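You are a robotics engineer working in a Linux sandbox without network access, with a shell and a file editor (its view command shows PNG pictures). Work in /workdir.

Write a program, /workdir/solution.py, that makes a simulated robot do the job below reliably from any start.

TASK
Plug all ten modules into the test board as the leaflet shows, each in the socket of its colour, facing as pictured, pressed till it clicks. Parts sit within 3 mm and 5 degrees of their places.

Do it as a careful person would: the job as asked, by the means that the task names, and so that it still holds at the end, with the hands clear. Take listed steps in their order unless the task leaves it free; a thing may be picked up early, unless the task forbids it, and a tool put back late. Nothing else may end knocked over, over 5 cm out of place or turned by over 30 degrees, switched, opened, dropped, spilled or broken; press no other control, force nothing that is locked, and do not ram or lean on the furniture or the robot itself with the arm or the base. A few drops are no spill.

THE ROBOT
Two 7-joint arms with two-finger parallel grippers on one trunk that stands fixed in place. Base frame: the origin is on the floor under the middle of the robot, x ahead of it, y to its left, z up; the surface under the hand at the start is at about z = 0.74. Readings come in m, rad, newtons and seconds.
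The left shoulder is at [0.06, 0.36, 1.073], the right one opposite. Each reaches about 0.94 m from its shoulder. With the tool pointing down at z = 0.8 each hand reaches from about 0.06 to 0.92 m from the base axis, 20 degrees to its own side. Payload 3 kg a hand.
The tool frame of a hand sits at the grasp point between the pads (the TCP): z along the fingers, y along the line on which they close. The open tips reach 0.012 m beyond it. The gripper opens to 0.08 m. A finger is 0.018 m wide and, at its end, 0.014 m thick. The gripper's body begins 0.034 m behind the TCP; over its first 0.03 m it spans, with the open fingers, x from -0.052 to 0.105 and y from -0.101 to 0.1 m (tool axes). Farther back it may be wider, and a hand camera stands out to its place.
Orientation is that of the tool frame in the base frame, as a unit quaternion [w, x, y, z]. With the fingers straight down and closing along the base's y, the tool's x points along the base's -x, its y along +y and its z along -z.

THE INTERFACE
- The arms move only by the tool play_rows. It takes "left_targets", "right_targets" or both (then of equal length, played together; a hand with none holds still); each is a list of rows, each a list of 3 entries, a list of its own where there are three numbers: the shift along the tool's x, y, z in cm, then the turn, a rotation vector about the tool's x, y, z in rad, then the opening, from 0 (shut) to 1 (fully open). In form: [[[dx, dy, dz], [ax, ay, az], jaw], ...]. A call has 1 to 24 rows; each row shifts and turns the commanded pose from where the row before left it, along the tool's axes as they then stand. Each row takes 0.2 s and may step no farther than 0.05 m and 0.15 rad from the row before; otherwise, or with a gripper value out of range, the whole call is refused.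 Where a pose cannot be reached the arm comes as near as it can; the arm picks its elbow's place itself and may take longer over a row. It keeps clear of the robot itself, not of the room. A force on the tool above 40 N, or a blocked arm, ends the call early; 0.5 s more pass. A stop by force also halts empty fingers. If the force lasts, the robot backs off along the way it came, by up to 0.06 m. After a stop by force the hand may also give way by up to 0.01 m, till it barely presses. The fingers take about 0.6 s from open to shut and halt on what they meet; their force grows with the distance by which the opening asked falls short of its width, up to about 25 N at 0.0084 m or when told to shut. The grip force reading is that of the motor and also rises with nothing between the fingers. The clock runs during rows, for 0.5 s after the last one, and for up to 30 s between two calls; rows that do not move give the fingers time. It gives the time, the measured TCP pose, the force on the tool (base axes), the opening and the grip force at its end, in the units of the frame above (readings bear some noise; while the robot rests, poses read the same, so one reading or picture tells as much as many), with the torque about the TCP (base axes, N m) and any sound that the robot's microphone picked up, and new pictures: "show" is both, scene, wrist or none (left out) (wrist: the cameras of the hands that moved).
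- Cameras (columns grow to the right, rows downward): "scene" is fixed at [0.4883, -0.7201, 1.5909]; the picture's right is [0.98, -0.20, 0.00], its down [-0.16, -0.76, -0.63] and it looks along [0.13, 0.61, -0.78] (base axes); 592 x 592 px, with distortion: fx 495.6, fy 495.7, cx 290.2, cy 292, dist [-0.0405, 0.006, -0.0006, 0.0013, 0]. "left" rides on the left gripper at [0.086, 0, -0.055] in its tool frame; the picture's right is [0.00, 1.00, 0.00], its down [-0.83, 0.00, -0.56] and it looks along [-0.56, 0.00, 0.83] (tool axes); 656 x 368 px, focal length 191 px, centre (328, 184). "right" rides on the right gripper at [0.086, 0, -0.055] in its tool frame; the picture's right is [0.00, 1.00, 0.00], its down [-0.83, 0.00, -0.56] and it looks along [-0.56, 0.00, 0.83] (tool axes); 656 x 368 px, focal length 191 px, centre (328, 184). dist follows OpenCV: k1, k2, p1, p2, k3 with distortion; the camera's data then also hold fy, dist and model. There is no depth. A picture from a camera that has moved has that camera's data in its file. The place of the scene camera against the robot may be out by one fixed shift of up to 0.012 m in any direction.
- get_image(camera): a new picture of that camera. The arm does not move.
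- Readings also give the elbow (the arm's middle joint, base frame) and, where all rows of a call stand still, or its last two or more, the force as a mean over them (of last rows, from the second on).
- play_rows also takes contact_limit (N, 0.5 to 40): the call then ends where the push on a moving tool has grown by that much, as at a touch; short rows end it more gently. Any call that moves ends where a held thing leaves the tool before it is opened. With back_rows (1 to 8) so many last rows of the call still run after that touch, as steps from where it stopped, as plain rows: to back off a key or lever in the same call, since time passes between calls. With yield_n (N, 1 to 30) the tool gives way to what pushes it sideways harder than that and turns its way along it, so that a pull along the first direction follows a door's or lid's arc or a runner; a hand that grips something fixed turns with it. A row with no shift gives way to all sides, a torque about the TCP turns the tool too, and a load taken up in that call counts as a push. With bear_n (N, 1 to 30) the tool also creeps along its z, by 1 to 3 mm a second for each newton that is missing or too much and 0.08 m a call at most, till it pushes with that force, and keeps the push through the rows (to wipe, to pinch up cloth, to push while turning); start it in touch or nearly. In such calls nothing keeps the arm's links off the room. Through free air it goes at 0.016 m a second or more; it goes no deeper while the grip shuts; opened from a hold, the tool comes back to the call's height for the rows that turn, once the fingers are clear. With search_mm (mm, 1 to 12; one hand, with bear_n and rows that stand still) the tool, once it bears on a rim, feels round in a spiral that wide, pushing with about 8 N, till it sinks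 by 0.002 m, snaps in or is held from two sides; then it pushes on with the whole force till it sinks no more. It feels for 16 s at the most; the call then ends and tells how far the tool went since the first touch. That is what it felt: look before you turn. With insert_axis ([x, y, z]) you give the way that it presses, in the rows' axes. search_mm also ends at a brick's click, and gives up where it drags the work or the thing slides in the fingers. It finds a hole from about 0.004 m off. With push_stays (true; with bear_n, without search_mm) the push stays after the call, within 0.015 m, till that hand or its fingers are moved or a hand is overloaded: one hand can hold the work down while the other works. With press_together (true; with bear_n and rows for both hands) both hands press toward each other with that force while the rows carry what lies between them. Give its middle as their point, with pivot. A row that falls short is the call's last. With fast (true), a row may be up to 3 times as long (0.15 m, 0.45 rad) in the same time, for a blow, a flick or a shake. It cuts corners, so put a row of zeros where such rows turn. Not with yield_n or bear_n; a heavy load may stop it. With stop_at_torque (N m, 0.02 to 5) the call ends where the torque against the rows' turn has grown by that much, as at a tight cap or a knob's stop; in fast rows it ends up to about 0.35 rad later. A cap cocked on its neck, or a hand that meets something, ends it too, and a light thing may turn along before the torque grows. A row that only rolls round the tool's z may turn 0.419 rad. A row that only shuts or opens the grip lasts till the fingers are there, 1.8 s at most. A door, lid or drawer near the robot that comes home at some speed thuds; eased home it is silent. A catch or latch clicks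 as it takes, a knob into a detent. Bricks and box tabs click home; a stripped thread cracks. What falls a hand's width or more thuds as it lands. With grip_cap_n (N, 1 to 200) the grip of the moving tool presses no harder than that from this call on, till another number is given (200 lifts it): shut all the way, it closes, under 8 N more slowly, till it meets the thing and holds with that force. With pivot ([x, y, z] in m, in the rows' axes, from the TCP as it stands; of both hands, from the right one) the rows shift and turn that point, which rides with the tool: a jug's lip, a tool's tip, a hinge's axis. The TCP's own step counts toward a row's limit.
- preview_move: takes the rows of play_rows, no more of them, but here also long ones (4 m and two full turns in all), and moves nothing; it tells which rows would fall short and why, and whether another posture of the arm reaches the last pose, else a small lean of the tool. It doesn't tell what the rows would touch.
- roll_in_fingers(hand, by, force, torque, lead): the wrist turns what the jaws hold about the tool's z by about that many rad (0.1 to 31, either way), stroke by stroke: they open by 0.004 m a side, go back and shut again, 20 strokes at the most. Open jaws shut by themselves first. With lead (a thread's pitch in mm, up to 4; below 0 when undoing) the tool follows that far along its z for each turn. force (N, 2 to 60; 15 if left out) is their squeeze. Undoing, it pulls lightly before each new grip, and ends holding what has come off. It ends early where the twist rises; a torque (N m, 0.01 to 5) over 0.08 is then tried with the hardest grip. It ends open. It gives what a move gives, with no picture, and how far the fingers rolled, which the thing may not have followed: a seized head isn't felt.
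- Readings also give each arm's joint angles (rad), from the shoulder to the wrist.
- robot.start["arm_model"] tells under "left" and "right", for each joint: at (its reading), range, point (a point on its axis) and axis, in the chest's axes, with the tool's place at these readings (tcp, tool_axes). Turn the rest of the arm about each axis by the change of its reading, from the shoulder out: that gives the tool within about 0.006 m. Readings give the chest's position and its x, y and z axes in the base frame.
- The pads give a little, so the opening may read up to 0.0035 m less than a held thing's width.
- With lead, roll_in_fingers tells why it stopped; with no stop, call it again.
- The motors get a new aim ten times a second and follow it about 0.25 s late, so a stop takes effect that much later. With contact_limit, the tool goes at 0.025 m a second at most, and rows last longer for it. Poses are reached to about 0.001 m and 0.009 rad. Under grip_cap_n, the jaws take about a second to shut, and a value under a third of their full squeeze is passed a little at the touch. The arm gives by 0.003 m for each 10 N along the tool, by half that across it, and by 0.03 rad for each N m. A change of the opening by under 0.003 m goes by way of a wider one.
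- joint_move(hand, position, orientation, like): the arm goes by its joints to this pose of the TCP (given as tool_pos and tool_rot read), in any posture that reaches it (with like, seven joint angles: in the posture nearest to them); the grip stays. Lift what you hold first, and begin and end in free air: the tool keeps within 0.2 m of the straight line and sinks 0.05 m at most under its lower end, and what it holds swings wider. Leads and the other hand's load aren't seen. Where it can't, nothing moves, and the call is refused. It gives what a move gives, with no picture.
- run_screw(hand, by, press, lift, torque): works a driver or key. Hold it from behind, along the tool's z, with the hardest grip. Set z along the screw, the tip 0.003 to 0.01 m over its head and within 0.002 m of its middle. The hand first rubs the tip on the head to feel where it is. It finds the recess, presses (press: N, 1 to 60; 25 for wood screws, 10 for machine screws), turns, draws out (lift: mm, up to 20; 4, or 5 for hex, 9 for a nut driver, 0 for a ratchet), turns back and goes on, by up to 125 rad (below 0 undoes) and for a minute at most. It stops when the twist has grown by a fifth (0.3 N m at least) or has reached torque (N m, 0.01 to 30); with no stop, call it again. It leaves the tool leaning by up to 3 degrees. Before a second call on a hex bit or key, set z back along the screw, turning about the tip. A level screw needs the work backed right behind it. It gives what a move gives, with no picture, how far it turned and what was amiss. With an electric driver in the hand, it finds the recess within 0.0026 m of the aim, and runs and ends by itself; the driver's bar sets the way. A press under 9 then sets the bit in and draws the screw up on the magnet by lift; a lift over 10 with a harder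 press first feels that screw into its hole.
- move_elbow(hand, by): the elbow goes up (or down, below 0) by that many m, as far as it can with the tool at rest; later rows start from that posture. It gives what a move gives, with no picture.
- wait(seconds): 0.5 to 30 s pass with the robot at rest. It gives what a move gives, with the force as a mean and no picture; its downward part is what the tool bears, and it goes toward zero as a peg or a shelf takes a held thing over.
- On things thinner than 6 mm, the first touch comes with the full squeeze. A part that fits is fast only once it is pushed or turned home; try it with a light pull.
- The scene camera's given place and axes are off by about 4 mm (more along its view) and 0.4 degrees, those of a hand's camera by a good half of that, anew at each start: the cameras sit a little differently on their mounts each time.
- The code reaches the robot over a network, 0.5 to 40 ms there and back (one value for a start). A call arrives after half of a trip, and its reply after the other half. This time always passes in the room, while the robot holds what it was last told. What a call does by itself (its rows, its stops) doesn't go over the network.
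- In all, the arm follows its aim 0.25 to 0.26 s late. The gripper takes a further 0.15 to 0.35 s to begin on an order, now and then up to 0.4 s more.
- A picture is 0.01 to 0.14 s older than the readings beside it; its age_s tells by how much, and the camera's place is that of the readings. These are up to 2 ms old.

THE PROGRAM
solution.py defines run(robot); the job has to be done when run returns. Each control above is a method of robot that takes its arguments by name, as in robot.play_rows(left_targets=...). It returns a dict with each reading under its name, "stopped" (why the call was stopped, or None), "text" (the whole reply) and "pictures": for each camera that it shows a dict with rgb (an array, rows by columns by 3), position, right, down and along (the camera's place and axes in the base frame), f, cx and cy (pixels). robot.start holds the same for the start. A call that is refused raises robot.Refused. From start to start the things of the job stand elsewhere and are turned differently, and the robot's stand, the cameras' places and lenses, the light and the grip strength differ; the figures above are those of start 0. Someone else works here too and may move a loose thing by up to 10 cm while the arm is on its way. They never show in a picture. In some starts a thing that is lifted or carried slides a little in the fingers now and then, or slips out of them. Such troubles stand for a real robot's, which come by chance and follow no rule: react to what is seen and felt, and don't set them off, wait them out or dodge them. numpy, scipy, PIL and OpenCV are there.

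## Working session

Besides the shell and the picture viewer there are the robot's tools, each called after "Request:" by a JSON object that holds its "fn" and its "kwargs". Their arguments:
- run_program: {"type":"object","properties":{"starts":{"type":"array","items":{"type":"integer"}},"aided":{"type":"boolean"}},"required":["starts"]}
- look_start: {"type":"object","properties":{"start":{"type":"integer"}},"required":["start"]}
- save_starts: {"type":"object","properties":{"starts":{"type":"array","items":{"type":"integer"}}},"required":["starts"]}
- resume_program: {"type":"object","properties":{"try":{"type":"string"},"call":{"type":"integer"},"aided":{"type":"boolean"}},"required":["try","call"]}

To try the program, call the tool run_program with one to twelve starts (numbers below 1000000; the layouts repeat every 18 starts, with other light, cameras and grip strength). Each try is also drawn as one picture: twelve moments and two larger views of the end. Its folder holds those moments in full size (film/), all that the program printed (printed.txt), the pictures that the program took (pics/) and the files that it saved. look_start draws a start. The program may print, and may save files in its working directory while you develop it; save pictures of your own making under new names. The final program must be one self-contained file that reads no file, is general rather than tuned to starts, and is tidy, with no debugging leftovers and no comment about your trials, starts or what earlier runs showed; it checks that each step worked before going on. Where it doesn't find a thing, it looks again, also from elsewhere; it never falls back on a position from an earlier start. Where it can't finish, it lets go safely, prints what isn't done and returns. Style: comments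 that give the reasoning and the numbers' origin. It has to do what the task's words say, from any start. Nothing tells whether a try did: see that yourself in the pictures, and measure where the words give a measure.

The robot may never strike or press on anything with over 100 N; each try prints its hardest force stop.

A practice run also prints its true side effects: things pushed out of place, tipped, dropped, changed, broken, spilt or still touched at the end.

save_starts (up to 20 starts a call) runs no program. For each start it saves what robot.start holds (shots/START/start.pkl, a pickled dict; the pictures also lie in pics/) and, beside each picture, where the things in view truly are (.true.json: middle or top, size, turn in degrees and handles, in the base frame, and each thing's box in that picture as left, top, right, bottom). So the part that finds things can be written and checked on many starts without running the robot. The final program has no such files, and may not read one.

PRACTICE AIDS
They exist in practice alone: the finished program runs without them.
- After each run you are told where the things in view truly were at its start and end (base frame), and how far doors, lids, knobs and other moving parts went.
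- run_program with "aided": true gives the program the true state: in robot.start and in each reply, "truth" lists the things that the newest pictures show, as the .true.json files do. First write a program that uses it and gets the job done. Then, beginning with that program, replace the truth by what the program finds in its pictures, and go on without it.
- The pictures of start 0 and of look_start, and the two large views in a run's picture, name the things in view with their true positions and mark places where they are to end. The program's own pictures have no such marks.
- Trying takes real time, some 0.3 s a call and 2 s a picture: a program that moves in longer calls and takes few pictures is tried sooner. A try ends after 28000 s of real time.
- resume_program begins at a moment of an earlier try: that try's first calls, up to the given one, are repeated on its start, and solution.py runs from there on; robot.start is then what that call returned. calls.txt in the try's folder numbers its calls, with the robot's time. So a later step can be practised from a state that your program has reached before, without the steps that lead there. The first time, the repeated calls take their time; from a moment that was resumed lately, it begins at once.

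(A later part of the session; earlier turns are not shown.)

```bash
cd /workdir; ls; cat mk.sh; wc -l src/*; cat src/f_job.py
```

```text
__pycache__
dev
m0.png
m1.png
mk.sh
pics
runs
shots
solution.py
src
start0
tab.py
v.png
v1.png
v2.png
v3.png
#!/bin/sh
# mk.sh: final program; mk.sh dev [extra]: with logging hooks
cd /workdir
if [ "$1" = dev ]; then cat src/*.py dev/hooks.py $2 > solution.py; else cat src/*.py > solution.py; fi
python -m py_compile solution.py && wc -l solution.py
  156 src/a_geometry.py
  109 src/b_models.py
  540 src/c_vision.py
  213 src/d_hand.py
  445 src/e_plan.py
  428 src/f_job.py
 1891 total


# -------------------------------------------------------------------- the job

# Where a survey's camera goes (x, y to the hand's own side, yaw in degrees), 230 mm over the
# table. It looks ahead and down, so the last three look back on what the others see from afar.
SURVEY = [(0.42, 0.40, 0), (0.42, 0.13, 0), (0.71, 0.13, 0), (0.71, 0.40, 0),
          (0.87, 0.40, 180), (0.87, 0.13, 180), (0.60, 0.27, 180)]
CLOSE = 0.145  # from here a pixel is 0.76 mm, and the hand still clears the modules


class Stuck(Exception):
    """The job cannot be finished."""


class Job:
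    """Takes one step at a time, each chosen from what is known then and checked afterwards."""

    def __init__(self, robot):
        self.hands = [Hand(robot, side) for side in ("left", "right")]
        self.bench = Bench()
        self.planner = Planner(self.bench, self.hands)
        self.out = list(self.hands)  # the hands that are not at home
        self.leads = []  # places to look at, since something went wrong there
        self.doubted = []  # places where a module has been missed
        self.redone = []  # sockets whose modules have been taken out again
        self.surveys = 0  # since all modules were last accounted for, with the first
        self.misses = 0  # failed insertions in a row

    # Moving

    def park(self, but=None):
        for hand in [hand for hand in self.out if hand is not but]:
            self.travel(hand, [hand.home])
            hand.straighten(0.4)
            self.out.remove(hand)

    def turn_to(self, hand):
        """One hand works at a time; the other waits at home."""
        self.park(but=hand)
        self.out = [hand]

    def travel(self, hand, goals, relief=None):
        """Takes the hand above the first of the goals that it can get to, and gives that goal."""
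        relief = relief or self.bench.relief()
        for goal in goals:
            path = route(hand, relief, hand.here(), goal)
            if path is not None and hand.can_follow(np.array([*path, goal])):
                if hand.play(path):
                    raise Setback(f"the {hand.side} arm was stopped on its way")
                return goal
        raise Setback(f"the {hand.side} arm finds no way")

    def rise(self, hand):
        hand.feel_to(aloft(hand, hand.pose, CRUISE - 10 * MM), PULL)

    # Looking

    def look_at(self, place, count, earlier=(), hand=None, distance=CLOSE):
        """So many views of a place, each from another side."""
        if hand is None:  # in the middle either hand will do, so the one that is out stays
            hand = max(self.hands, key=lambda hand: hand.sign * place[1] + 0.1 * (hand in self.out))
        self.turn_to(hand)
        views, relief = list(earlier), self.bench.relief()
        for _ in range(count):
            self.travel(hand, self.planner.viewpoints(hand, relief, place, views, distance), relief)
            views.append(hand.look())
        return views

    def survey(self):
        """Looks over the whole table. Each further survey looks from other places."""
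        bench, views = self.bench, []
        if self.surveys == 6:
            raise Stuck("not everything could be found")
        self.surveys += 1
        if self.surveys > 2:  # a module that was mistaken for another hides the one that is missing
            bench.modules = bench.plugged()
        for hand in self.hands:
            self.turn_to(hand)
            hand.opening, first = OPEN, len(views)
            for x, y, yaw in SURVEY:
                dx, dy, twist = DICE.uniform(-1, 1, 3) * (0.04, 0.06, 35) * (self.surveys > 1)
                R = attitude((yaw + twist) * DEG)
                place = np.array([x - abs(dx), y * hand.sign + dy, TABLE + 0.23])
                with contextlib.suppress(Setback):
                    self.travel(hand, [pose(place - R @ LENS[:3, 3], R)])
                    views.append(hand.look())
            if len(views) == first:
                raise Setback(f"the {hand.side} arm could not look round")
            hand.balance = white_balance(views[first:])
        if not bench.shows(views):
            bench.find_fixtures(views)
            close = [view for hand in self.hands[::-1]
                     for view in self.look_at(bench.board[:3, 3] + 20 * MM * Z, 4, hand=hand, distance=0.16)]
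            bench.calibrate(views + close, self.hands)
            bench.find_fixtures(views + close)
            if not bench.shows(views):
                bench.fixtures = []
                raise Setback("the board or a holder was not made out")
        self.explore(views)

    def explore(self, views):
        """Looks closely at whatever in these views has the colours of a missing module."""
        bench = self.bench
        if not bench.missing():
            return
        spots = list(unexplained([bench.sight(view) for view in views], bench.missing(), bench.region))
        wanted = sum(len(bench.vacant(kind)) - len(bench.loose(kind)) for kind in bench.missing())
        known = len(bench.modules)
        for spot in sorted(spots[:wanted], key=lambda spot: -spot[1]) + spots[wanted:wanted + 2 + 2 * self.surveys]:
            if bench.missing() and all(np.hypot(*(m.middle - spot)[:2]) > 15 * MM for m in bench.modules[known:]):
                with contextlib.suppress(Setback):
                    self.recognise(self.look_at(spot, 3), spot, KINDS)

    def weigh(self, kind, sights, spot):
        """The evidence for this kind at the spot, with kind and pose. One that is not missing needs more."""
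        matcher = Matcher(kind, sights)
        T = matcher.find(spot)
        return matcher.merit(T) * (1 if kind in self.bench.missing() else 0.6), kind, T

    def recognise(self, views, spot, kinds, expected=None):
        """Adds the module that these views show at the spot to the bench, and gives it, or None.

        An expected module lends its facing if the views leave that in doubt.
        """
        bench, module = self.bench, None
        for _ in range(3):  # a neighbour may be found first; once known, it is left out
            sights = [bench.sight(view, spot) for view in views]
            merit, kind, T = max((self.weigh(kind, sights, spot) for kind in kinds), key=lambda entry: entry[0])
            middle = carry(T, kind.middle[None])[0]
            if merit < 230 or bench.knows(middle):
                break
            T, sure = Matcher(kind, sights).facing(T)
            like = apart(kind, T @ QUARTERS, expected.pose) if expected else np.inf
            if not sure and np.min(like) < 10 * MM:
                T, sure = fit_edges(sights, kind.shape, T @ QUARTERS[like.argmin()], FREE), expected.sure
            else:
                while not sure and len(views) < 5 and T[2, 2] > 0.7:  # lying, it is turned over first
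                    views = self.look_at(middle, 1, views)
                    T, sure = Matcher(kind, [bench.sight(view, middle) for view in views]).facing(T)
            module = Module(kind, bench.rest(kind, T), sure)
            bench.modules.append(module)
            if np.hypot(*(middle - spot)[:2]) < 20 * MM or expected or not bench.missing():
                break
        return module

    def follow_lead(self, spot):
        """Looks at a place where something went wrong.

        A module that someone has moved there may be in the way before it has been missed.
        """
        bench, views = self.bench, self.look_at(spot, 3)
        self.recognise(views, spot, KINDS)
        self.explore(views)
        near = bench.region & (np.linalg.norm((GRID - spot)[..., :2], axis=-1) < 0.1)
        kinds = [kind for kind in KINDS if bench.vacant(kind)]
        for other in unexplained([bench.sight(view) for view in views], kinds, near)[:2]:
            self.recognise(self.look_at(other, 3), other, kinds)

    def confirm(self, hand, module):
        """Looks whether someone has moved the module. A closer look at its place overrules this."""
        if all(np.linalg.norm(module.middle - place) > 3 * MM for place in self.doubted):
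            sight = self.bench.sight(hand.look(), module.middle, module, margin=3)
            if not Matcher(module.kind, [sight]).confirms(module.pose):
                self.doubt(module, "is not where it was")

    def doubt(self, module, why):
        self.bench.modules.remove(module)
        self.leads.append(module.middle)
        self.doubted.append(module.middle)
        raise Setback(f"the {module.kind.name} module {why}")

    # Handling

    def pick(self, plan):
        """Grips the module and lifts it."""
        hand, module = plan.hand, plan.module
        goal = module.pose @ plan.grip
        # The fingers come down along the faces that they grip, from 10 mm over the module.
        up = square_to(Z, goal[:3, 1])
        gap = carry(module.pose, module.kind.hull)[:, 2].max() - carry(goal, finger_points(0, OPEN))[:, 2].min()
        hover = pose(up * (gap + 10 * MM) / up[2]) @ goal
        hand.opening = plan.opening
        self.travel(hand, [hover])
        hand.settle(hover)
        self.confirm(hand, module)
        if hand.settle(goal) < 3.5 * MM:  # the tips may brush what the module lies on
            hand.set_opening(0)
        slack = 3.5 if square(plan.grip) else 0.8 * plan.width  # mm; the pads give by that much
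        if hand.opening or abs(hand.read("gripper_width") / MM - plan.width) > slack:
            self.planner.failed.append(goal)
            hand.set_opening(plan.opening)
            hand.feel_to(hover, PULL)
            self.doubt(module, "could not be gripped")
        self.bench.modules.remove(module)
        missed = (inverse(goal) @ hand.pose)[:3, 3] * (1, 0, 1)  # along y the fingers centre it
        hand.load, hand.grip = module, plan.grip @ pose(missed)
        if self.bench.in_socket(module):  # it has gone in askew, and the latch holds it
            hand.pull_out()
        if not hand.feel_to(raised(hand.pose, 12 * MM), PULL):
            self.planner.failed.append(goal)
            self.let_go(hand)
            self.bench.modules.append(module)
            self.doubt(module, "is caught")

    def bring(self, hand, places, gap):
        """Holds the module so far over the first of the places that it can, and gives that place."""
        place = self.travel(hand, [T @ hand.grip for T in places]) @ inverse(hand.grip)
        hand.settle(raised(place, gap) @ hand.grip)
        return place

    def let_go(self, hand):
        hand.load = None
        hand.set_opening(float(hand.read("gripper_width")) / MM + RELEASE)
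        hand.feel_to(raised(hand.pose, 35 * MM), PULL)

    def put_down(self, hand):
        """Puts the module down on the open mat, and looks how it has come to rest."""
        module = hand.load
        module.pose = self.bring(hand, self.planner.berths(hand), 15 * MM)
        hand.settle(raised(module.pose, 3 * MM) @ hand.grip)
        for depth in np.arange(2.5, -6, -0.7):  # short steps end gently
            if not hand.feel_to(raised(module.pose, depth * MM) @ hand.grip, 1.5):
                break
        self.let_go(hand)
        self.leads.append(module.middle)
        hand.opening = OPEN
        found = self.recognise(self.look_at(module.middle, 3), module.middle, [module.kind], module)
        if found:
            found.moved, found.judged = True, found.pose[2, 2] > 0.99
            self.leads.pop()

    def square_up(self, hand, seat):
        """Pinches the seated black module's base plate, which turns it true to its socket.

        Its round can may roll between the pads, and its small pin leaves it 8 degrees of play.
        The plate begins 9 mm over the pin's foot; the finger tips go 2 mm lower.
        """
        R = (seat @ hand.grip)[:3, :3]
        hand.load = None
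        hand.set_opening(22)  # 4 mm to each side of the plate
        hand.settle(pose(seat[:3, 3] + 7 * MM * Z - 12 * MM * R[:, 2], R))
        hand.set_opening(0)

    def plug(self, hand, socket):
        """Presses the held module into the socket till it clicks."""
        module, seat = hand.load, self.bench.seat(socket)
        on_rim = raised(seat, RIM - SEAT) @ hand.grip
        for search in (4, 8):  # mm; the wider search is for a module that has slid in the fingers
            self.bring(hand, [seat], RIM - SEAT + 10 * MM)
            hand.settle(raised(on_rim, 1.5 * MM))
            if hand.pose[2, 3] - on_rim[2, 3] > 6 * MM:
                self.leads.append(seat[:3, 3])
                raise Setback(f"the {module.kind.name} module cannot be lowered onto its socket")
            if hand.push_in(search):
                if module.kind.name == "black":
                    self.square_up(hand, seat)
                self.let_go(hand)
                module.pose, module.socket, self.misses = seat, socket, 0
                self.bench.modules.append(module)
                print(f"{module.kind.name} module plugged")
                return
            hand.pull_out()
        # The pin fits one way only, so a facing that was in doubt is now taken to be another.
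        if not module.sure:
            hand.grip = QUARTERS[1 if np.ptp(module.kind.body[1, :2]) == 0 else 2] @ hand.grip
        module.sure = False
        self.misses += 1
        self.leads.append(seat[:3, 3])
        raise Setback(f"the {module.kind.name} module did not go in")

    # Deciding

    def carry_out(self, plans):
        """Does the best of the plans that the arm can follow. Tells whether there was one."""
        relief = self.bench.relief()
        for plan in sorted(plans, key=lambda plan: plan.cost)[:10]:
            hand, goals = plan.hand, [plan.module.pose @ plan.grip]
            self.turn_to(hand)
            goals += [self.bench.seat(plan.socket) @ plan.grip] if plan.socket else []
            starts = [hand.here(), hand.station(goals[0])]
            paths = [route(hand, relief, start, goal) for start, goal in zip(starts, goals)]
            if all(path is not None for path in paths) and hand.can_follow(
                    *(np.array([*path, goal]) for path, goal in zip(paths, goals))):
                self.pick(plan)
                self.plug(hand, plan.socket) if plan.socket else self.put_down(hand)
                return True
        return False

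    def move(self, module):
        """Takes the module to the open mat. Tells whether there was a way."""
        return self.carry_out(self.planner.move_plans(module)) or self.carry_out(self.planner.pinch_plans(module))

    def clear_round(self, place, but):
        """Moves a loose module away from near the place. Tells whether one could be moved."""
        near = [m for m in self.bench.loose()
                if m is not but and not m.moved and np.linalg.norm(m.middle - place) < 0.13]
        return any(self.move(module) for module in sorted(near, key=lambda m: np.linalg.norm(m.middle - place)))

    def judge(self, module):
        """Moves a module now if it could not be plugged in one go when its turn comes.

        Later the plugged modules, which stand higher than the loose ones, may be in the way.
        """
        module.judged, kind = True, module.kind
        filled = [(earlier, socket) for earlier in KINDS[:KINDS.index(kind) + 1] for socket in earlier.sockets]
        if not self.planner.plug_plans(module, kind.sockets, filled):
            self.move(module)

    def plug_next(self, kind):
        """Plugs a module of this kind, or makes that easier."""
        modules, sockets = self.bench.loose(kind), self.bench.vacant(kind)
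        if self.carry_out([plan for module in modules for plan in self.planner.plug_plans(module, sockets)]):
            return
        for module in modules:
            if (module.moved and self.clear_round(self.bench.seat(sockets[0])[:3, 3], module)
                    or self.move(module) or self.clear_round(module.middle, module)):
                return
        self.doubt(modules[0], "cannot be got at")

    def sits(self, module, views, limit):
        """Whether a plugged module's misfit is within the limit. In doubt, it is looked at again.

        One that sits badly counts as loose again, so that it is plugged anew, but only twice.
        """
        if self.misfit(module, views) < 0.7 * limit:
            return True
        if self.misfit(module, self.look_at(module.middle, 4, views)) < limit:
            return True
        if self.redone.count(module.socket) < 2:
            self.redone.append(module.socket)
            self.doubt(module, "does not sit well in its socket")
        return False

    def misfit(self, module, views):
        sights = [self.bench.sight(view, module.middle, module, 3) for view in views]
        return Matcher(module.kind, sights).misfit(module.pose)

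    def check(self, module):
        """Looks at a module that has just clicked in. The limit allows for a degree of error."""
        self.sits(module, self.look_at(module.middle, 3), 0.8)
        module.checked = True

    def inspect(self):
        """Looks at both halves of the board, whether later work has disturbed any module."""
        halves = carry(self.bench.board, np.array([(-50, 0, 35), (50, 0, 35)]) * MM)
        views = [view for half in halves for view in self.look_at(half, 3)]
        askew = [module.kind.name for module in self.bench.plugged() if not self.sits(module, views, 1)]
        if askew:
            raise Stuck(f"askew: {', '.join(askew)}")

    def step(self):
        """Does the next thing that is due. Tells whether the job is done."""
        bench = self.bench
        holding = [hand for hand in self.hands if hand.load]
        due = [kind for kind in KINDS if bench.vacant(kind)]
        unchecked = [m for m in bench.plugged() if not m.checked]
        unjudged = [m for m in bench.loose() if not m.judged and bench.vacant(m.kind)]
        if not bench.missing():
            self.surveys = 1
        if holding:
            self.put_down(holding[0])
        elif unchecked:
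            self.check(unchecked[0])
        elif self.leads:
            self.follow_lead(self.leads.pop())
        elif self.misses > 2:  # the board may have been moved
            self.misses = 0
            self.survey()
        elif not bench.fixtures or bench.missing() and (self.surveys < 2 or not bench.loose(due[0])):
            self.survey()
        elif unjudged:
            self.judge(unjudged[0])
        elif due:
            self.plug_next(due[0])
        else:
            self.inspect()
            return True
        return False

    def recover(self):
        """After a setback, notes where a module was lost and gets the hands off the table."""
        for hand in self.out:
            if hand.load and hand.empty():
                hand.load = None
                self.leads.append(np.r_[hand.pose[:2, 3], TABLE + 18 * MM])
            self.rise(hand)
            if not hand.load:
                hand.set_opening(OPEN)
            hand.straighten(1.2)

    def work(self):
        setbacks, shaken = collections.Counter(), False
        for _ in range(160):  # a job without setbacks takes up to 50 steps
            try:
                if shaken:
                    shaken = False
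                    self.recover()
                if self.step():
                    return
            except Setback as why:
                print(f"setback: {why}")
                shaken, key = True, (str(why), len(self.bench.plugged()))
                setbacks[key] += 1
                if setbacks[key] == 8:
                    raise Stuck(why) from None
        raise Stuck("too many setbacks")

    def leave(self):
        """Lets go of anything still held, as low as can be, and takes the hands home."""
        for hand in self.hands:
            if hand.load:
                with contextlib.suppress(Setback):
                    hand.feel_to(raised(hand.pose, TABLE - hand.pose[2, 3]))
                self.let_go(hand)
        with contextlib.suppress(Setback):
            self.park()


def run(robot):
    job = Job(robot)
    try:
        job.work()
        print("all ten modules are plugged")
    except (Stuck, robot.Refused) as why:
        left = [kind.name for kind in KINDS for _ in job.bench.vacant(kind)]
        print(f"not finished ({why}); not plugged: {', '.join(left) or 'none'}")
    job.leave()
```

```bash
cd /workdir; cat src/c_vision.py
```

```text
# ------------------------------------------------------------------ pictures
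# A colour is taken as a tone: log brightness, log red/green and log blue/green, after the light
# and the camera's cast have been taken out by the mat's colour. Most paints have two looks, lit
# and shaded; black and blue have a third, where they mirror the green board. Each was measured
# on pictures of the parts: its share, its middle tone, and its spread in brightness, in
# saturation and in hue.

MAT_RGB = np.array([60, 75, 100])
PAINTS = {
    "mat": [(.9, 4.44, -.18, .25, .13, .055, .018), (.1, 4.0, -.17, .23, .35, .07, .025)],
    "grey": [(.9, 4.5, -.03, .04, .13, .02, .015), (.1, 4.0, -.05, .07, .3, .05, .018)],
    "steel": [(.5, 4.65, -.03, .02, .25, .02, .025), (.5, 4.15, -.11, .01, .28, .05, .09)],
    "green": [(.8, 4.44, -.45, -.27, .17, .18, .025), (.2, 4.1, -.67, -.31, .33, .35, .15)],
    "pocket": [(1, 4.05, -.04, .04, .4, .025, .015)],
    "hole": [(.5, 3.25, -.05, .06, .42, .04, .035), (.5, 3.5, -.3, .1, .5, .55, .55)],
    "pin": [(.4, 4.9, .02, -.08, .28, .03, .018), (.6, 3.85, -.08, .09, .42, .15, .09)],
    "black": [(.4, 3.8, -.01, .04, .34, .04, .02), (.4, 3.3, -.09, .17, .38, .13, .05),
              (.2, 3.4, -.3, 0, .27, .14, .07)],
    "white": [(.9, 5.1, .01, -.03, .27, .02, .026), (.1, 4.4, -.03, -.02, .33, .05, .05)],
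    "stripe": [(1, 4.7, 0, 0, .3, .03, .025)],
    "blue": [(.3, 4.45, -.42, .5, .28, .12, .04), (.5, 3.6, -.64, .75, .32, .23, .12),
             (.2, 3.9, -.95, .45, .33, .2, .13)],
    "teal": [(.7, 4.43, -.98, -.03, .27, .24, .02), (.3, 3.7, -1.1, .08, .26, .29, .1)],
    "metal": [(.3, 5.15, 0, .01, .18, .02, .015), (.7, 4.27, -.1, .15, .26, .11, .026)],
    "beige": [(.6, 4.9, .2, -.21, .2, .04, .016), (.4, 4.55, .16, -.17, .4, .08, .04)],
    "purple": [(.6, 4.44, .47, .77, .27, .17, .035), (.4, 3.75, .44, 1, .28, .3, .14)],
    "gold": [(1, 4.75, .12, -.39, .36, .14, .05)],
    "yellow": [(1, 4.42, .21, -.98, .33, .25, .04)],
    "red": [(1, 4.0, 1.02, -.25, .36, .14, .25)],
}
SURE = 3.0  # no pixel counts for more than this, as log odds
ODD = -1.0  # log likelihood of a colour that belongs to nothing known


def white_balance(views):
    """Gains that give the mat, which fills most of these views, its standard colour."""
    logs = np.log(np.reshape([view.rgb[:200:4, ::4] for view in views], (-1, 3)) + 1.0)
    tints = logs - logs.mean(1, keepdims=True)
    mat = np.linalg.norm(tints - np.median(tints, 0), axis=1) < 0.1
    return MAT_RGB / np.exp(np.median(logs[mat].mean(1)) + np.median(tints[mat], 0))


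def sample(image, uv, method=cv2.INTER_LINEAR):
    """The image's values at the pixels uv; zero outside."""
    shape = uv.shape[:-1] + image.shape[2:]
    if not uv.size:
        return np.zeros(shape)
    return cv2.remap(image, np.float32(uv).reshape(len(uv), -1, 2), None, method).reshape(shape)


def blurred(image, sigma):
    return cv2.GaussianBlur(image, (0, 0), sigma)


def round_brush(radius):
    return np.uint8(np.hypot(*np.ogrid[-radius:radius + 1, -radius:radius + 1]) < radius + 0.3)


def grown(mask, pixels):
    return cv2.dilate(mask.astype(np.uint8), round_brush(pixels)) > 0


class View:
    """A picture of a hand's camera. Its pose follows that hand's calibration."""

    def __init__(self, hand, picture):
        self.hand, self.rgb, self.focal = hand, picture["rgb"], picture["f"]
        self.centre = np.float32([picture["cx"], picture["cy"]]) - 0.5
        axes = np.stack([picture[name] for name in ("right", "down", "along")], 1)
        self.told = pose(picture["position"], Rotation.from_matrix(axes).as_matrix())
        self.width = round(float(hand.read("gripper_width")) / MM)

    @property
    def pose(self):
        return pose(self.hand.offset) @ self.told @ self.hand.mount

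    @property
    def tool(self):
        return pose(self.hand.offset) @ self.told @ inverse(LENS)

    @property
    def eye(self):
        return self.pose[:3, 3]

    def image(self):
        return blurred(self.rgb.astype(np.float32), 0.5)

    @functools.lru_cache(5)
    def tones(self):
        # Mat, holders and board are about equally bright, so a wide median tells the light.
        image = self.image() * np.float32(self.hand.balance)
        light = cv2.medianBlur(np.uint8(np.clip(image[::4, ::4].mean(2), 30, 200)), 27)
        light = cv2.resize(blurred(np.float32(light), 3), image.shape[1::-1])
        logs = np.log(image * (float(MAT_RGB.mean()) / light[..., None]) + 8)
        return logs @ np.float32([[1 / 3, 1, 0], [1 / 3, -1, -1], [1 / 3, 0, 1]])

    @functools.lru_cache(24)
    def likelihood(self, paint):
        """Each pixel's log likelihood under a paint; heavy-tailed, for print and highlights."""
        looks = []
        for share, *numbers in PAINTS[paint]:
            middle, spreads = np.float32(numbers).reshape(2, 3)
            a, b = unit(middle[1:] + [-0.02, 0.025])  # greys take their tint from the mat
            off = (self.tones() - middle) @ np.float32([[1, 0, 0], [0, a, b], [0, b, -a]] / spreads)
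            looks.append(np.log(share / spreads.prod()) - 4 * np.log1p(np.einsum("...i,...i", off, off) / 5))
        return np.max(looks, 0)

    def pixels(self, local):
        """Pixels of points in the camera's frame; those behind it land far outside."""
        return self.focal * local[..., :2] / np.maximum(local[..., 2:], 1 * MM) + self.centre

    def project(self, points):
        return self.pixels(carry(inverse(self.pose), points))

    def ground(self):
        """For each pixel, where its ray meets the table; far off if it never does."""
        uv = np.stack(np.meshgrid(*map(np.arange, self.rgb.shape[1::-1])), -1)
        rays = np.dstack([(uv - self.centre) / self.focal, np.ones(uv.shape[:2])]) @ self.pose[:3, :3].T
        return self.eye + rays * (TABLE - self.eye[2]) / np.minimum(rays[..., 2:], -0.01)

    def stencil(self, solids, T):
        """The pixels that these solids cover at the pose T."""
        mask = np.zeros(self.rgb.shape[:2], np.uint8)
        to_camera = inverse(self.pose) @ T
        for solid in solids:
            local = carry(to_camera, solid.corners)
            front = local[:, 2] > 5 * MM
            a, b = local[front, None], local[~front]  # what lies behind the lens is cut off
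            cuts = a + (b - a) * (5 * MM - a[..., 2:]) / (b - a)[..., 2:]
            if front.any():
                uv = self.pixels(np.vstack([local[front], cuts.reshape(-1, 3)]))
                cv2.fillConvexPoly(mask, cv2.convexHull(np.int32(uv * 16)), 1, shift=4)
        return mask > 0


class Sight:
    """A view read against what is known: fixtures lie behind, other things blank out pixels.

    Both are given as pairs of shape and pose.
    """

    def __init__(self, view, fixtures=(), others=(), margin=7):
        self.view, self.fixtures, self.likelihood = view, fixtures, view.likelihood
        fingers = hand_shape(view.width, view.width).solids[3:]
        blank = grown(view.stencil(fingers, view.tool), margin)
        blank[322:] = blank[:2] = blank[:, :2] = blank[:, -2:] = True  # the gripper's body, the rim
        for shape, T in others:
            blank |= grown(view.stencil(shape.solids, T), 2)
        self.shown = np.float32(~blank)

    def image(self):
        return self.view.image()

    def backdrop(self):
        """How likely each pixel is if it shows the mat or the fixture that lies there."""
        best = self.likelihood("mat")
        for shape, T in self.fixtures:
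            for paint in dict.fromkeys(solid.paint for solid in shape.solids):
                mask = self.view.stencil([s for s in shape.solids if s.paint == paint], T)
                if mask.any():
                    best = np.where(grown(mask, 2), np.maximum(best, self.likelihood(paint)), best)
                    if paint in ("grey", "steel", "green"):  # a plate hides what lies under it
                        best = np.where(grown(~mask, 2), best, self.likelihood(paint))
        return best

    def odds(self, *paints):
        """Log odds, for each pixel, that it shows one of these paints and not the backdrop."""
        best = np.max([self.likelihood(paint) for paint in paints], 0)
        return np.clip(best - np.maximum(self.backdrop, ODD), -SURE, SURE) * self.shown

    def grain(self):
        """How sharp an edge each pixel lies on (0 to 1), as cosine and sine of twice its angle."""
        gx, gy = (cv2.Sobel(self.view.tones(), -1, *d, scale=1 / 8) for d in ((1, 0), (0, 1)))
        xx, xy, yy = ((a * b).sum(-1) for a, b in ((gx, gx), (gx, gy), (gy, gy)))
        return np.stack([yy - xx, -2 * xy], -1) * (self.shown / (xx + yy + 0.08 ** 2))[..., None]


# --------------------------------------------------------------- edge fitting

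def edge_offsets(sight, shape, T, reach):
    """Looks for a picture edge within reach (pixels) across each visible edge point.

    Gives the points' indices, their normals in the picture, the offsets and their weights.
    """
    view = sight.view
    index = shape.outline((inverse(T) @ view.pose)[:3, 3])
    index = index[sample(sight.shown, view.project(carry(T, shape.points[index]))) > 0.99]
    points = carry(T, shape.points[index])
    uv = view.project(points)
    along = unit(view.project(points + 0.1 * MM * shape.tangents[index] @ T[:3, :3].T) - uv)
    across = along[:, ::-1] * [1, -1]
    steps = np.arange(-reach - 1, reach + 1.01, 0.5)
    lines = uv[:, None] + across[:, None] * steps[:, None]
    profile = np.mean([sample(sight.image, lines + a * along[:, None], cv2.INTER_CUBIC)
                       for a in (-1, 0, 1)], 0)
    slope = np.linalg.norm(profile[:, 2:] - profile[:, :-2], axis=2)
    before, here, after, steps = slope[:, :-2], slope[:, 1:-1], slope[:, 2:], steps[2:-2]
    peaks = here * (here > before) * (here >= after)
    k = np.argmax(peaks * np.exp(-0.5 * (steps / (0.6 * reach)) ** 2), 1)
    before, here, after = (a[np.arange(len(k)), k] for a in (before, peaks, after))
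    offset = steps[k] + 0.25 * (before - after) / np.minimum(before - 2 * here + after, -1e-6)
    contrast = here / (profile.mean((1, 2)) + 30)
    return index, across, np.where(here > 0, offset, 0), contrast ** 2 / (contrast ** 2 + 0.15 ** 2)


FLAT, FREE = (1, 1, 0, 0, 0, 1), (1, 1, 1, 1, 1, 1)  # shifts along and turns about x, y, z


def fit_edges(sights, shape, T, freedom, reaches=(3, 2, 1.5), hands=()):
    """Moves T till the shape's edges lie on those in the pictures (robust Gauss-Newton).

    With hands, their cameras' mounts and their offsets are fitted too. The readings are true to
    about 1 mm; left unbounded, an offset could stand in for a camera that sits too high or low.
    """
    prior = np.r_[np.repeat([10 * MM, 0.2], 3) * freedom,
                  np.tile(np.repeat([3 * MM, 0.01, 0.4 * MM], 3), len(hands))]
    for reach in reaches:
        rows = []
        for sight in sights:
            view = sight.view
            index, across, offset, weight = edge_offsets(sight, shape, T, reach)
            to_camera = inverse(view.pose) @ T
            local = carry(to_camera, shape.points[index])
            depth = local[:, 2:]
            pull = np.c_[across, -(across * local[:, :2] / depth).sum(1)] * view.focal / depth
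            own = pull @ to_camera[:3, :3]
            camera = -np.c_[pull, np.cross(local, pull), pull @ view.pose[:3, :3].T]
            rows.append(np.hstack([own, np.cross(shape.points[index], own)]
                                  + [camera * (hand is view.hand) for hand in hands]
                                  + [np.c_[offset, weight]]))
        rows = np.vstack(rows)
        A, offset, weight = rows[:, :-2] * prior, rows[:, -2], rows[:, -1]
        x = np.zeros(len(prior))
        for _ in range(6):
            w = weight / (1 + ((offset - A @ x) / (reach / 4)) ** 2)
            x = np.linalg.solve(A.T @ (A * w[:, None]) + np.eye(len(x)), A.T @ (w * offset))
        x = (x * prior).reshape(-1, 3)
        T = T @ pose(x[0], turn(x[1]))
        for hand, (shift, twist, offset) in zip(hands, x[2:].reshape(-1, 3, 3)):
            hand.mount = hand.mount @ pose(shift, turn(twist))
            hand.offset = np.clip(hand.offset + offset, -1.5 * MM, 1.5 * MM)
    return T


def edge_support(sights, shape, T):
    """From 0 to 1, how well the pictures show the shape's edges at this pose."""
    _, _, offset, weight = map(np.concatenate, zip(*(edge_offsets(s, shape, T, 2) for s in sights)))
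    return (weight * np.exp(-0.5 * (offset / 0.6) ** 2)).sum() / (len(weight) + 1)


# ------------------------------------------------------- finding the fixtures

CELL = 4 * MM
GRID = np.stack(np.meshgrid(np.arange(0.2, 1.1, CELL), np.arange(-0.72, 0.72, CELL), [TABLE],
                            indexing="ij"), -1)[:, :, 0]


def from_above(sights, images, height):
    """The sights' images laid on the grid at that height and averaged; near views count most."""
    points, total, weights = GRID + height * Z, 0, 0.05
    for sight, image in zip(sights, images):
        uv = sight.view.project(points)
        nearness = (0.25 / np.linalg.norm(points - sight.view.eye, axis=-1)) ** 3
        weight = sample(sight.shown, uv) * nearness
        total, weights = total + sample(image, uv) * weight, weights + weight
    return np.float32(total / weights)


def in_rectangle(points, T, xs, ys):
    """Whether points lie over a rectangle that is given in mm in the frame T."""
    x, y, _ = np.moveaxis(carry(inverse(T), points), -1, 0) / MM
    return (xs[0] < x) & (x < xs[1]) & (ys[0] < y) & (y < ys[1])


def covered(shape, T):
    """The grid's cells under a shape that stands on the table."""
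    return in_rectangle(GRID, T, *np.stack([shape.corners.min(0), shape.corners.max(0)], 1)[:2] / MM)


def best_placing(scores, pattern, yaws):
    """The pose on the table at which a pattern of weighted rectangles gathers the most score."""
    steps = np.arange(-70, 71) * CELL
    cells = np.stack(np.meshgrid(steps, steps, [0], indexing="ij"), -1)[:, :, 0]
    found = []
    for yaw in yaws:
        R = turn(yaw * Z)
        kernel = sum(weight * in_rectangle(cells, pose(rotation=R), xs, ys) for weight, xs, ys in pattern)
        sums = cv2.filter2D(scores, -1, np.float32(kernel), borderType=cv2.BORDER_CONSTANT)
        found.append((sums.max(), pose(GRID.reshape(-1, 3)[sums.argmax()], R)))
    return max(found, key=lambda pair: pair[0])[1]


def find_plate(sights, scores, shape, solid):
    """The pose of a flat shape, from a map of the paint of one of its solids."""
    w, d = solid.corners.max(0)[:2] / MM
    pattern = [(2, (-w, w), (-d, d)), (-1, (-w - 12, w + 12), (-d - 12, d + 12))]
    rough = best_placing(scores, pattern, np.arange(0, 180, 3) * DEG)
    quarters = range(4) if abs(w - d) < 5 else (0, 2)
    fits = [fit_edges(sights, shape, rough @ pose(rotation=turn(Z * k * np.pi / 2)), FLAT, (6, 4, 3, 2))
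            for k in quarters]
    return max(fits, key=lambda T: edge_support(sights, shape, T))


def find_leaflet(sights):
    """The leaflet's pose, by its lower edge: paper behind it, mat before it and to its sides."""
    paper = from_above(sights, [np.clip(ODD + 5 - s.backdrop, -SURE, SURE) for s in sights], 0)
    pattern = [(2, (-215, 215), (0, 24)), (-1, (-255, 255), (-24, 24))]
    rough = best_placing(paper, pattern, np.arange(-130, -50, 1.5) * DEG)
    return fit_edges(sights, LEAFLET, rough, FLAT, (8, 6, 4, 3, 2))


def find_mat(sights):
    """The grid's cells within the mat's outline."""
    blue = from_above(sights, [s.likelihood("mat") - ODD - 4 for s in sights], 0) > 0.5
    labels, _ = ndimage.label(ndimage.binary_opening(blue, iterations=3))
    cells = np.argwhere(labels == 1 + np.bincount(labels.ravel(), minlength=2)[1:].argmax())
    mask = np.zeros(blue.shape, np.uint8)
    return cv2.fillConvexPoly(mask, cv2.convexHull(np.int32(cells[:, ::-1])), 1) > 0


# -------------------------------------------------------- finding the modules

SIDES = spread(400)  # a module's looks are tabled for these directions, 10 degrees apart
QUARTERS = pose(rotation=turn(np.outer(np.arange(4) * np.pi / 2, Z)))
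CUBE = Rotation.create_group("O").as_matrix()  # a boxy thing is easily mistaken by these turns
DICE = np.random.default_rng(0)


def appearance(kind, eye, count):
    """What an eye sees of a module: surface points with their paints and the area that they
    stand for (mm2), then edge points with their tangents and the length that they stand for."""
    shape = kind.shape
    along = unit(kind.middle - eye)
    right = unit(np.cross(along, np.eye(3)[abs(along).argmin()]))
    axes = np.array([right, np.cross(along, right)])
    flat = (shape.corners - eye) @ axes.T / ((shape.corners - eye) @ along)[:, None]
    even = np.outer(np.arange(3 * count), (0.75488, 0.56984)) % 1  # fills a square evenly
    rays = along + (flat.min(0) + even * np.ptp(flat, axis=0)) @ axes
    entries = shape.entries(eye[None], rays)
    hits = np.nonzero(np.isfinite(entries.min(1)))[0]
    area = len(hits) / len(rays) * np.prod(np.ptp(flat, axis=0) * np.linalg.norm(kind.middle - eye) / MM)
    hits, rim = np.resize(hits, count), shape.outline(eye)
    edges = rim[np.linspace(0, len(rim) - 1, count).astype(int)]
    paints = np.array([kind.paints.index(solid.paint) for solid in shape.solids])
    return [np.float32(a) for a in (eye + rays[hits] * entries[hits].min(1)[:, None],
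                                    paints[entries[hits].argmin(1)], area,
                                    shape.points[edges], shape.tangents[edges], len(rim))]


@functools.lru_cache(None)
def appearances(kind):
    rows = [appearance(kind, kind.middle + 0.145 * side, 100) for side in SIDES]
    return [np.array(column) for column in zip(*rows)]


class Matcher:
    """Scores poses of one kind of module against some sights.

    A pose earns the log odds of the paints over the area that it covers, and a bonus for each
    stretch of its edges that lies on an edge in the picture.
    """

    def __init__(self, kind, sights):
        self.kind, self.sights = kind, sights
        self.odds = [np.vstack([sight.odds(paint) for paint in kind.paints]) for sight in sights]
        self.soften(0.5)

    def soften(self, pixels):
        self.maps = [(blurred(odds, pixels), blurred(sight.grain, pixels))
                     for odds, sight in zip(self.odds, self.sights)]

    def terms(self, T, exact=False):
        """For each sight and pose: colour score, edge score and the area covered."""
        terms = []
        for sight, (odds, grain) in zip(self.sights, self.maps):
            to_camera = np.float32(inverse(sight.view.pose) @ T)
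            eyes = -np.einsum("ni,nij->nj", to_camera[:, :3, 3], to_camera[:, :3, :3])
            if exact:
                looks = map(np.array, zip(*(appearance(self.kind, eye, 1000) for eye in eyes)))
            else:
                side = ((eyes - self.kind.middle) @ SIDES.T).argmax(1)
                looks = (column[side] for column in appearances(self.kind))
            faces, paints, area, edges, tangents, length = looks
            uv = sight.view.pixels(carry(to_camera, faces))
            uv[..., 1] = np.clip(uv[..., 1], 0, len(grain) - 1) + paints * len(grain)
            local = carry(to_camera, edges)
            tangents = tangents @ np.swapaxes(to_camera[:, :3, :3], 1, 2)
            du, dv = (tangents[..., k] * local[..., 2] - local[..., k] * tangents[..., 2] for k in (0, 1))
            seen = sample(grain, sight.view.pixels(local))
            fit = (seen[..., 0] * (du * du - dv * dv) + seen[..., 1] * 2 * du * dv) / (du * du + dv * dv + 1e-12)
            terms.append([area * sample(odds, uv).mean(1), 4 * length * fit.mean(1), area])
        return np.array(terms)

    def score(self, T, exact=False):
        sunk = np.maximum(TABLE - 2 * MM - carry(T, self.kind.hull)[..., 2].min(-1), 0)
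        return self.terms(T, exact)[:, :2].sum(1).mean(0) - 50 * sunk / MM

    def about(self, shift, rotation):
        """A move of the module that turns it about its middle."""
        return pose(self.kind.middle + shift - rotation @ self.kind.middle, rotation)

    def climb(self, T, steps):
        """Improves each pose by trying random moves and taking the mean of the best ones."""
        for step in steps:
            moves = DICE.normal(size=(len(T), 10, 6)) * step * np.repeat([MM, 0.07], 3)
            moves = np.concatenate([moves, -moves], 1)
            tries = T[:, None] @ self.about(moves[..., :3], turn(moves[..., 3:].reshape(-1, 3)).reshape(-1, 20, 3, 3))
            best = np.argsort(self.score(tries.reshape(-1, 4, 4)).reshape(-1, 20), axis=1)[:, -4:]
            move = np.take_along_axis(moves, best[..., None], 1).mean(1)
            T = T @ self.about(move[:, :3], turn(move[:, 3:]))
        return T

    def best(self, T, count):
        """The best of these poses, leaving out those that are much like a better one."""
        T, kept = T[np.argsort(-self.score(T))], []
        while len(T) and len(kept) < count:
            kept.append(T[0])
            T = T[apart(self.kind, T, T[0]) > 4 * MM]
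        return np.array(kept)

    def guesses(self, near):
        """Rough poses: standing at every place about near, and lying anyhow at the likeliest."""
        steps = np.arange(-24, 25, 4) * MM
        heights = TABLE + self.kind.middle[2] + np.array([-8, 0, 6, 16]) * MM
        points = np.stack(np.meshgrid(steps + near[0], steps + near[1], heights), -1).reshape(-1, 3)
        votes = 0
        for sight in self.sights:
            size = 7 * MM * sight.view.focal / np.linalg.norm(sight.view.eye - near)
            votes += sample(blurred(sight.odds(*self.kind.paints), size), sight.view.project(points))
        points = points[np.argsort(-votes)]
        yaws = turn(np.outer(np.arange(16) * np.pi / 8, Z))
        turns = np.concatenate([(yaws[:4, None] @ CUBE).reshape(-1, 3, 3),
                                Rotation.random(200, DICE).as_matrix()])
        return np.concatenate([pose(places[:, None] - R @ self.kind.middle, R).reshape(-1, 4, 4)
                               for places, R in ((points[:200], yaws), (points[:60:5], turns))])

    def search(self, near):
        """The module's likeliest pose near a place, whichever way it lies."""
        self.soften(2.0)
        T = self.best(self.climb(self.best(self.guesses(near), 40), (3, 3, 2.5, 2, 1.5, 1.5)), 2)
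        self.soften(1.2)
        T = (T[:, None] @ self.about(0, CUBE)).reshape(-1, 4, 4)
        T = self.climb(T, (2.5, 2, 2, 1.5, 1.5, 1, 1))
        self.soften(0.5)
        T = self.best(self.climb(self.best(T, 10), (1, 1, 0.7, 0.7, 0.5, 0.5)), 4)
        T = np.array([fit_edges(self.sights, self.kind.shape, one, FREE, (2, 1.5)) for one in T])
        return T[self.score(T, True).argmax()]

    def middle(self, T):
        return carry(T, self.kind.middle[None])[0]

    def find(self, near):
        """As search; a likely module found well beside the place is searched for again round there."""
        T = self.search(near)
        if np.hypot(*(self.middle(T) - near)[:2]) > 10 * MM and self.score(T[None])[0] > 300:
            return self.search(self.middle(T))
        return T

    def colours(self, T):
        """For each sight, the mean log odds of the paints: over 1 if it is there, else under -1."""
        colour, _, area = self.terms(T[None], True)[..., 0].T
        return colour / area

    def merit(self, T):
        """How strongly the sights speak for the module at this pose.

        Glare and shadow can have its colours and print its edges, but neither has both. A true
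        module earns over 260, and over twice as much as any other kind does in its place.
        """
        colours, support = self.colours(T), edge_support(self.sights, self.kind.shape, T)
        plausible = colours.mean() > 0.15 and colours.min() > -0.6 and support > 0.3
        return self.score(T[None], True)[0] * support * plausible

    def confirms(self, T):
        """Whether a loose module is still at this pose. Then its edges lie within 3 pixels."""
        seen = fit_edges(self.sights, self.kind.shape, T, FREE)
        middles = np.array([self.middle(T), self.middle(seen)])
        off = max(np.linalg.norm(np.diff(sight.view.project(middles), axis=0)) for sight in self.sights)
        return off < 3 and self.colours(seen).mean() > 0.2 and edge_support(self.sights, self.kind.shape, seen) > 0.35

    def misfit(self, seat):
        """How much of the allowed 3 mm and 5 degrees the module is seen to be off its seat.

        Fins and ribs give false fits, so the fit starts from several tilts and heights, and one
        that ends far off must be clearly the best. An empty socket gives a support of about 0.2.
        """
        starts = [pose(height * MM * Z) for height in (0, 4, 8)]
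        starts += [pose(rotation=turn(tilt * DEG * axis)) for tilt in (-13, -6, 6, 13) for axis in (X, Y)]
        fits = np.array([fit_edges(self.sights, self.kind.shape, seat @ T, FREE, (4, 3, 2, 1.5)) for T in starts])
        shifts = np.array([np.linalg.norm(self.middle(T) - self.middle(seat)) for T in fits])
        misfits = np.maximum(shifts / (3 * MM), angle_between(fits, seat) / (5 * DEG))
        best = np.argmax(self.terms(fits, True)[:, 1].mean(0) * np.where(misfits < 0.8, 1.15, 1))
        return misfits[best] if edge_support(self.sights, self.kind.shape, fits[best]) > 0.28 else np.inf

    def dot_contrast(self, T):
        """How much the beige module's dot stands out from the white patch at its place."""
        steps = np.arange(-6, 6.1, 0.5)
        x, y = (a.ravel() for a in np.meshgrid(steps, steps))
        patch = carry(T, np.stack([x, y, np.full_like(x, 22.1)], 1) * MM)
        shading = np.stack([x ** 0, x, y, x * x, x * y, y * y], 1)
        total = 0
        for sight in self.sights:
            uv = sight.view.project(patch)
            if unit(sight.view.eye - patch[0]) @ T[:3, 2] > 0.4 and sample(sight.shown, uv).min() > 0.99:
                grey = np.log(sample(sight.image, uv).mean(1) + 8)
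                rest = grey - shading @ np.linalg.lstsq(shading, grey)[0]
                total += (rest[np.hypot(x, y + 2.6) < 1.5] ** 2).sum()
        return total

    def facing(self, T):
        """T, turned about the module's own z as fits best, and whether that is beyond doubt."""
        T = T @ QUARTERS
        if self.kind.name == "beige":
            scores = np.array([self.dot_contrast(one) for one in T])
            return T[scores.argmax()], scores.max() > 3 * np.sort(scores)[-2] + 0.01
        T = np.array([fit_edges(self.sights, self.kind.shape, one, FREE, (2, 1.5)) for one in T])
        scores = self.score(T, True)
        return T[scores.argmax()], scores.max() > np.sort(scores)[-2] + 70


def apart(kind, A, B):
    """How far a module's corners lie apart between two poses, at the most."""
    return np.linalg.norm(carry(A, kind.hull) - carry(B, kind.hull), axis=-1).max(-1)


def unexplained(sights, kinds, region):
    """Places in the region, strongest first, that have these kinds' colours with nothing known there."""
    # The paints left out are too much like steel, shadow or the board's print.
    paints = {paint for kind in kinds for paint in kind.paints} - {"pin", "metal", "stripe", "gold"}
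    evidence, inside = [], np.float32(grown(region, 6))
    for sight in sights:
        cells = (sight.view.ground() - GRID[0, 0])[..., 1::-1] / CELL
        evidence.append(np.clip(sight.odds(*paints), -0.3, None) * sample(inside, cells))
    votes = np.max([blurred(from_above(sights, evidence, height * MM), 1.5) for height in (10, 25)], 0)
    peaks = (votes == ndimage.maximum_filter(votes, 11)) & (votes > 0.35) & region
    return GRID[peaks][np.argsort(-votes[peaks])] + 18 * MM * Z
```

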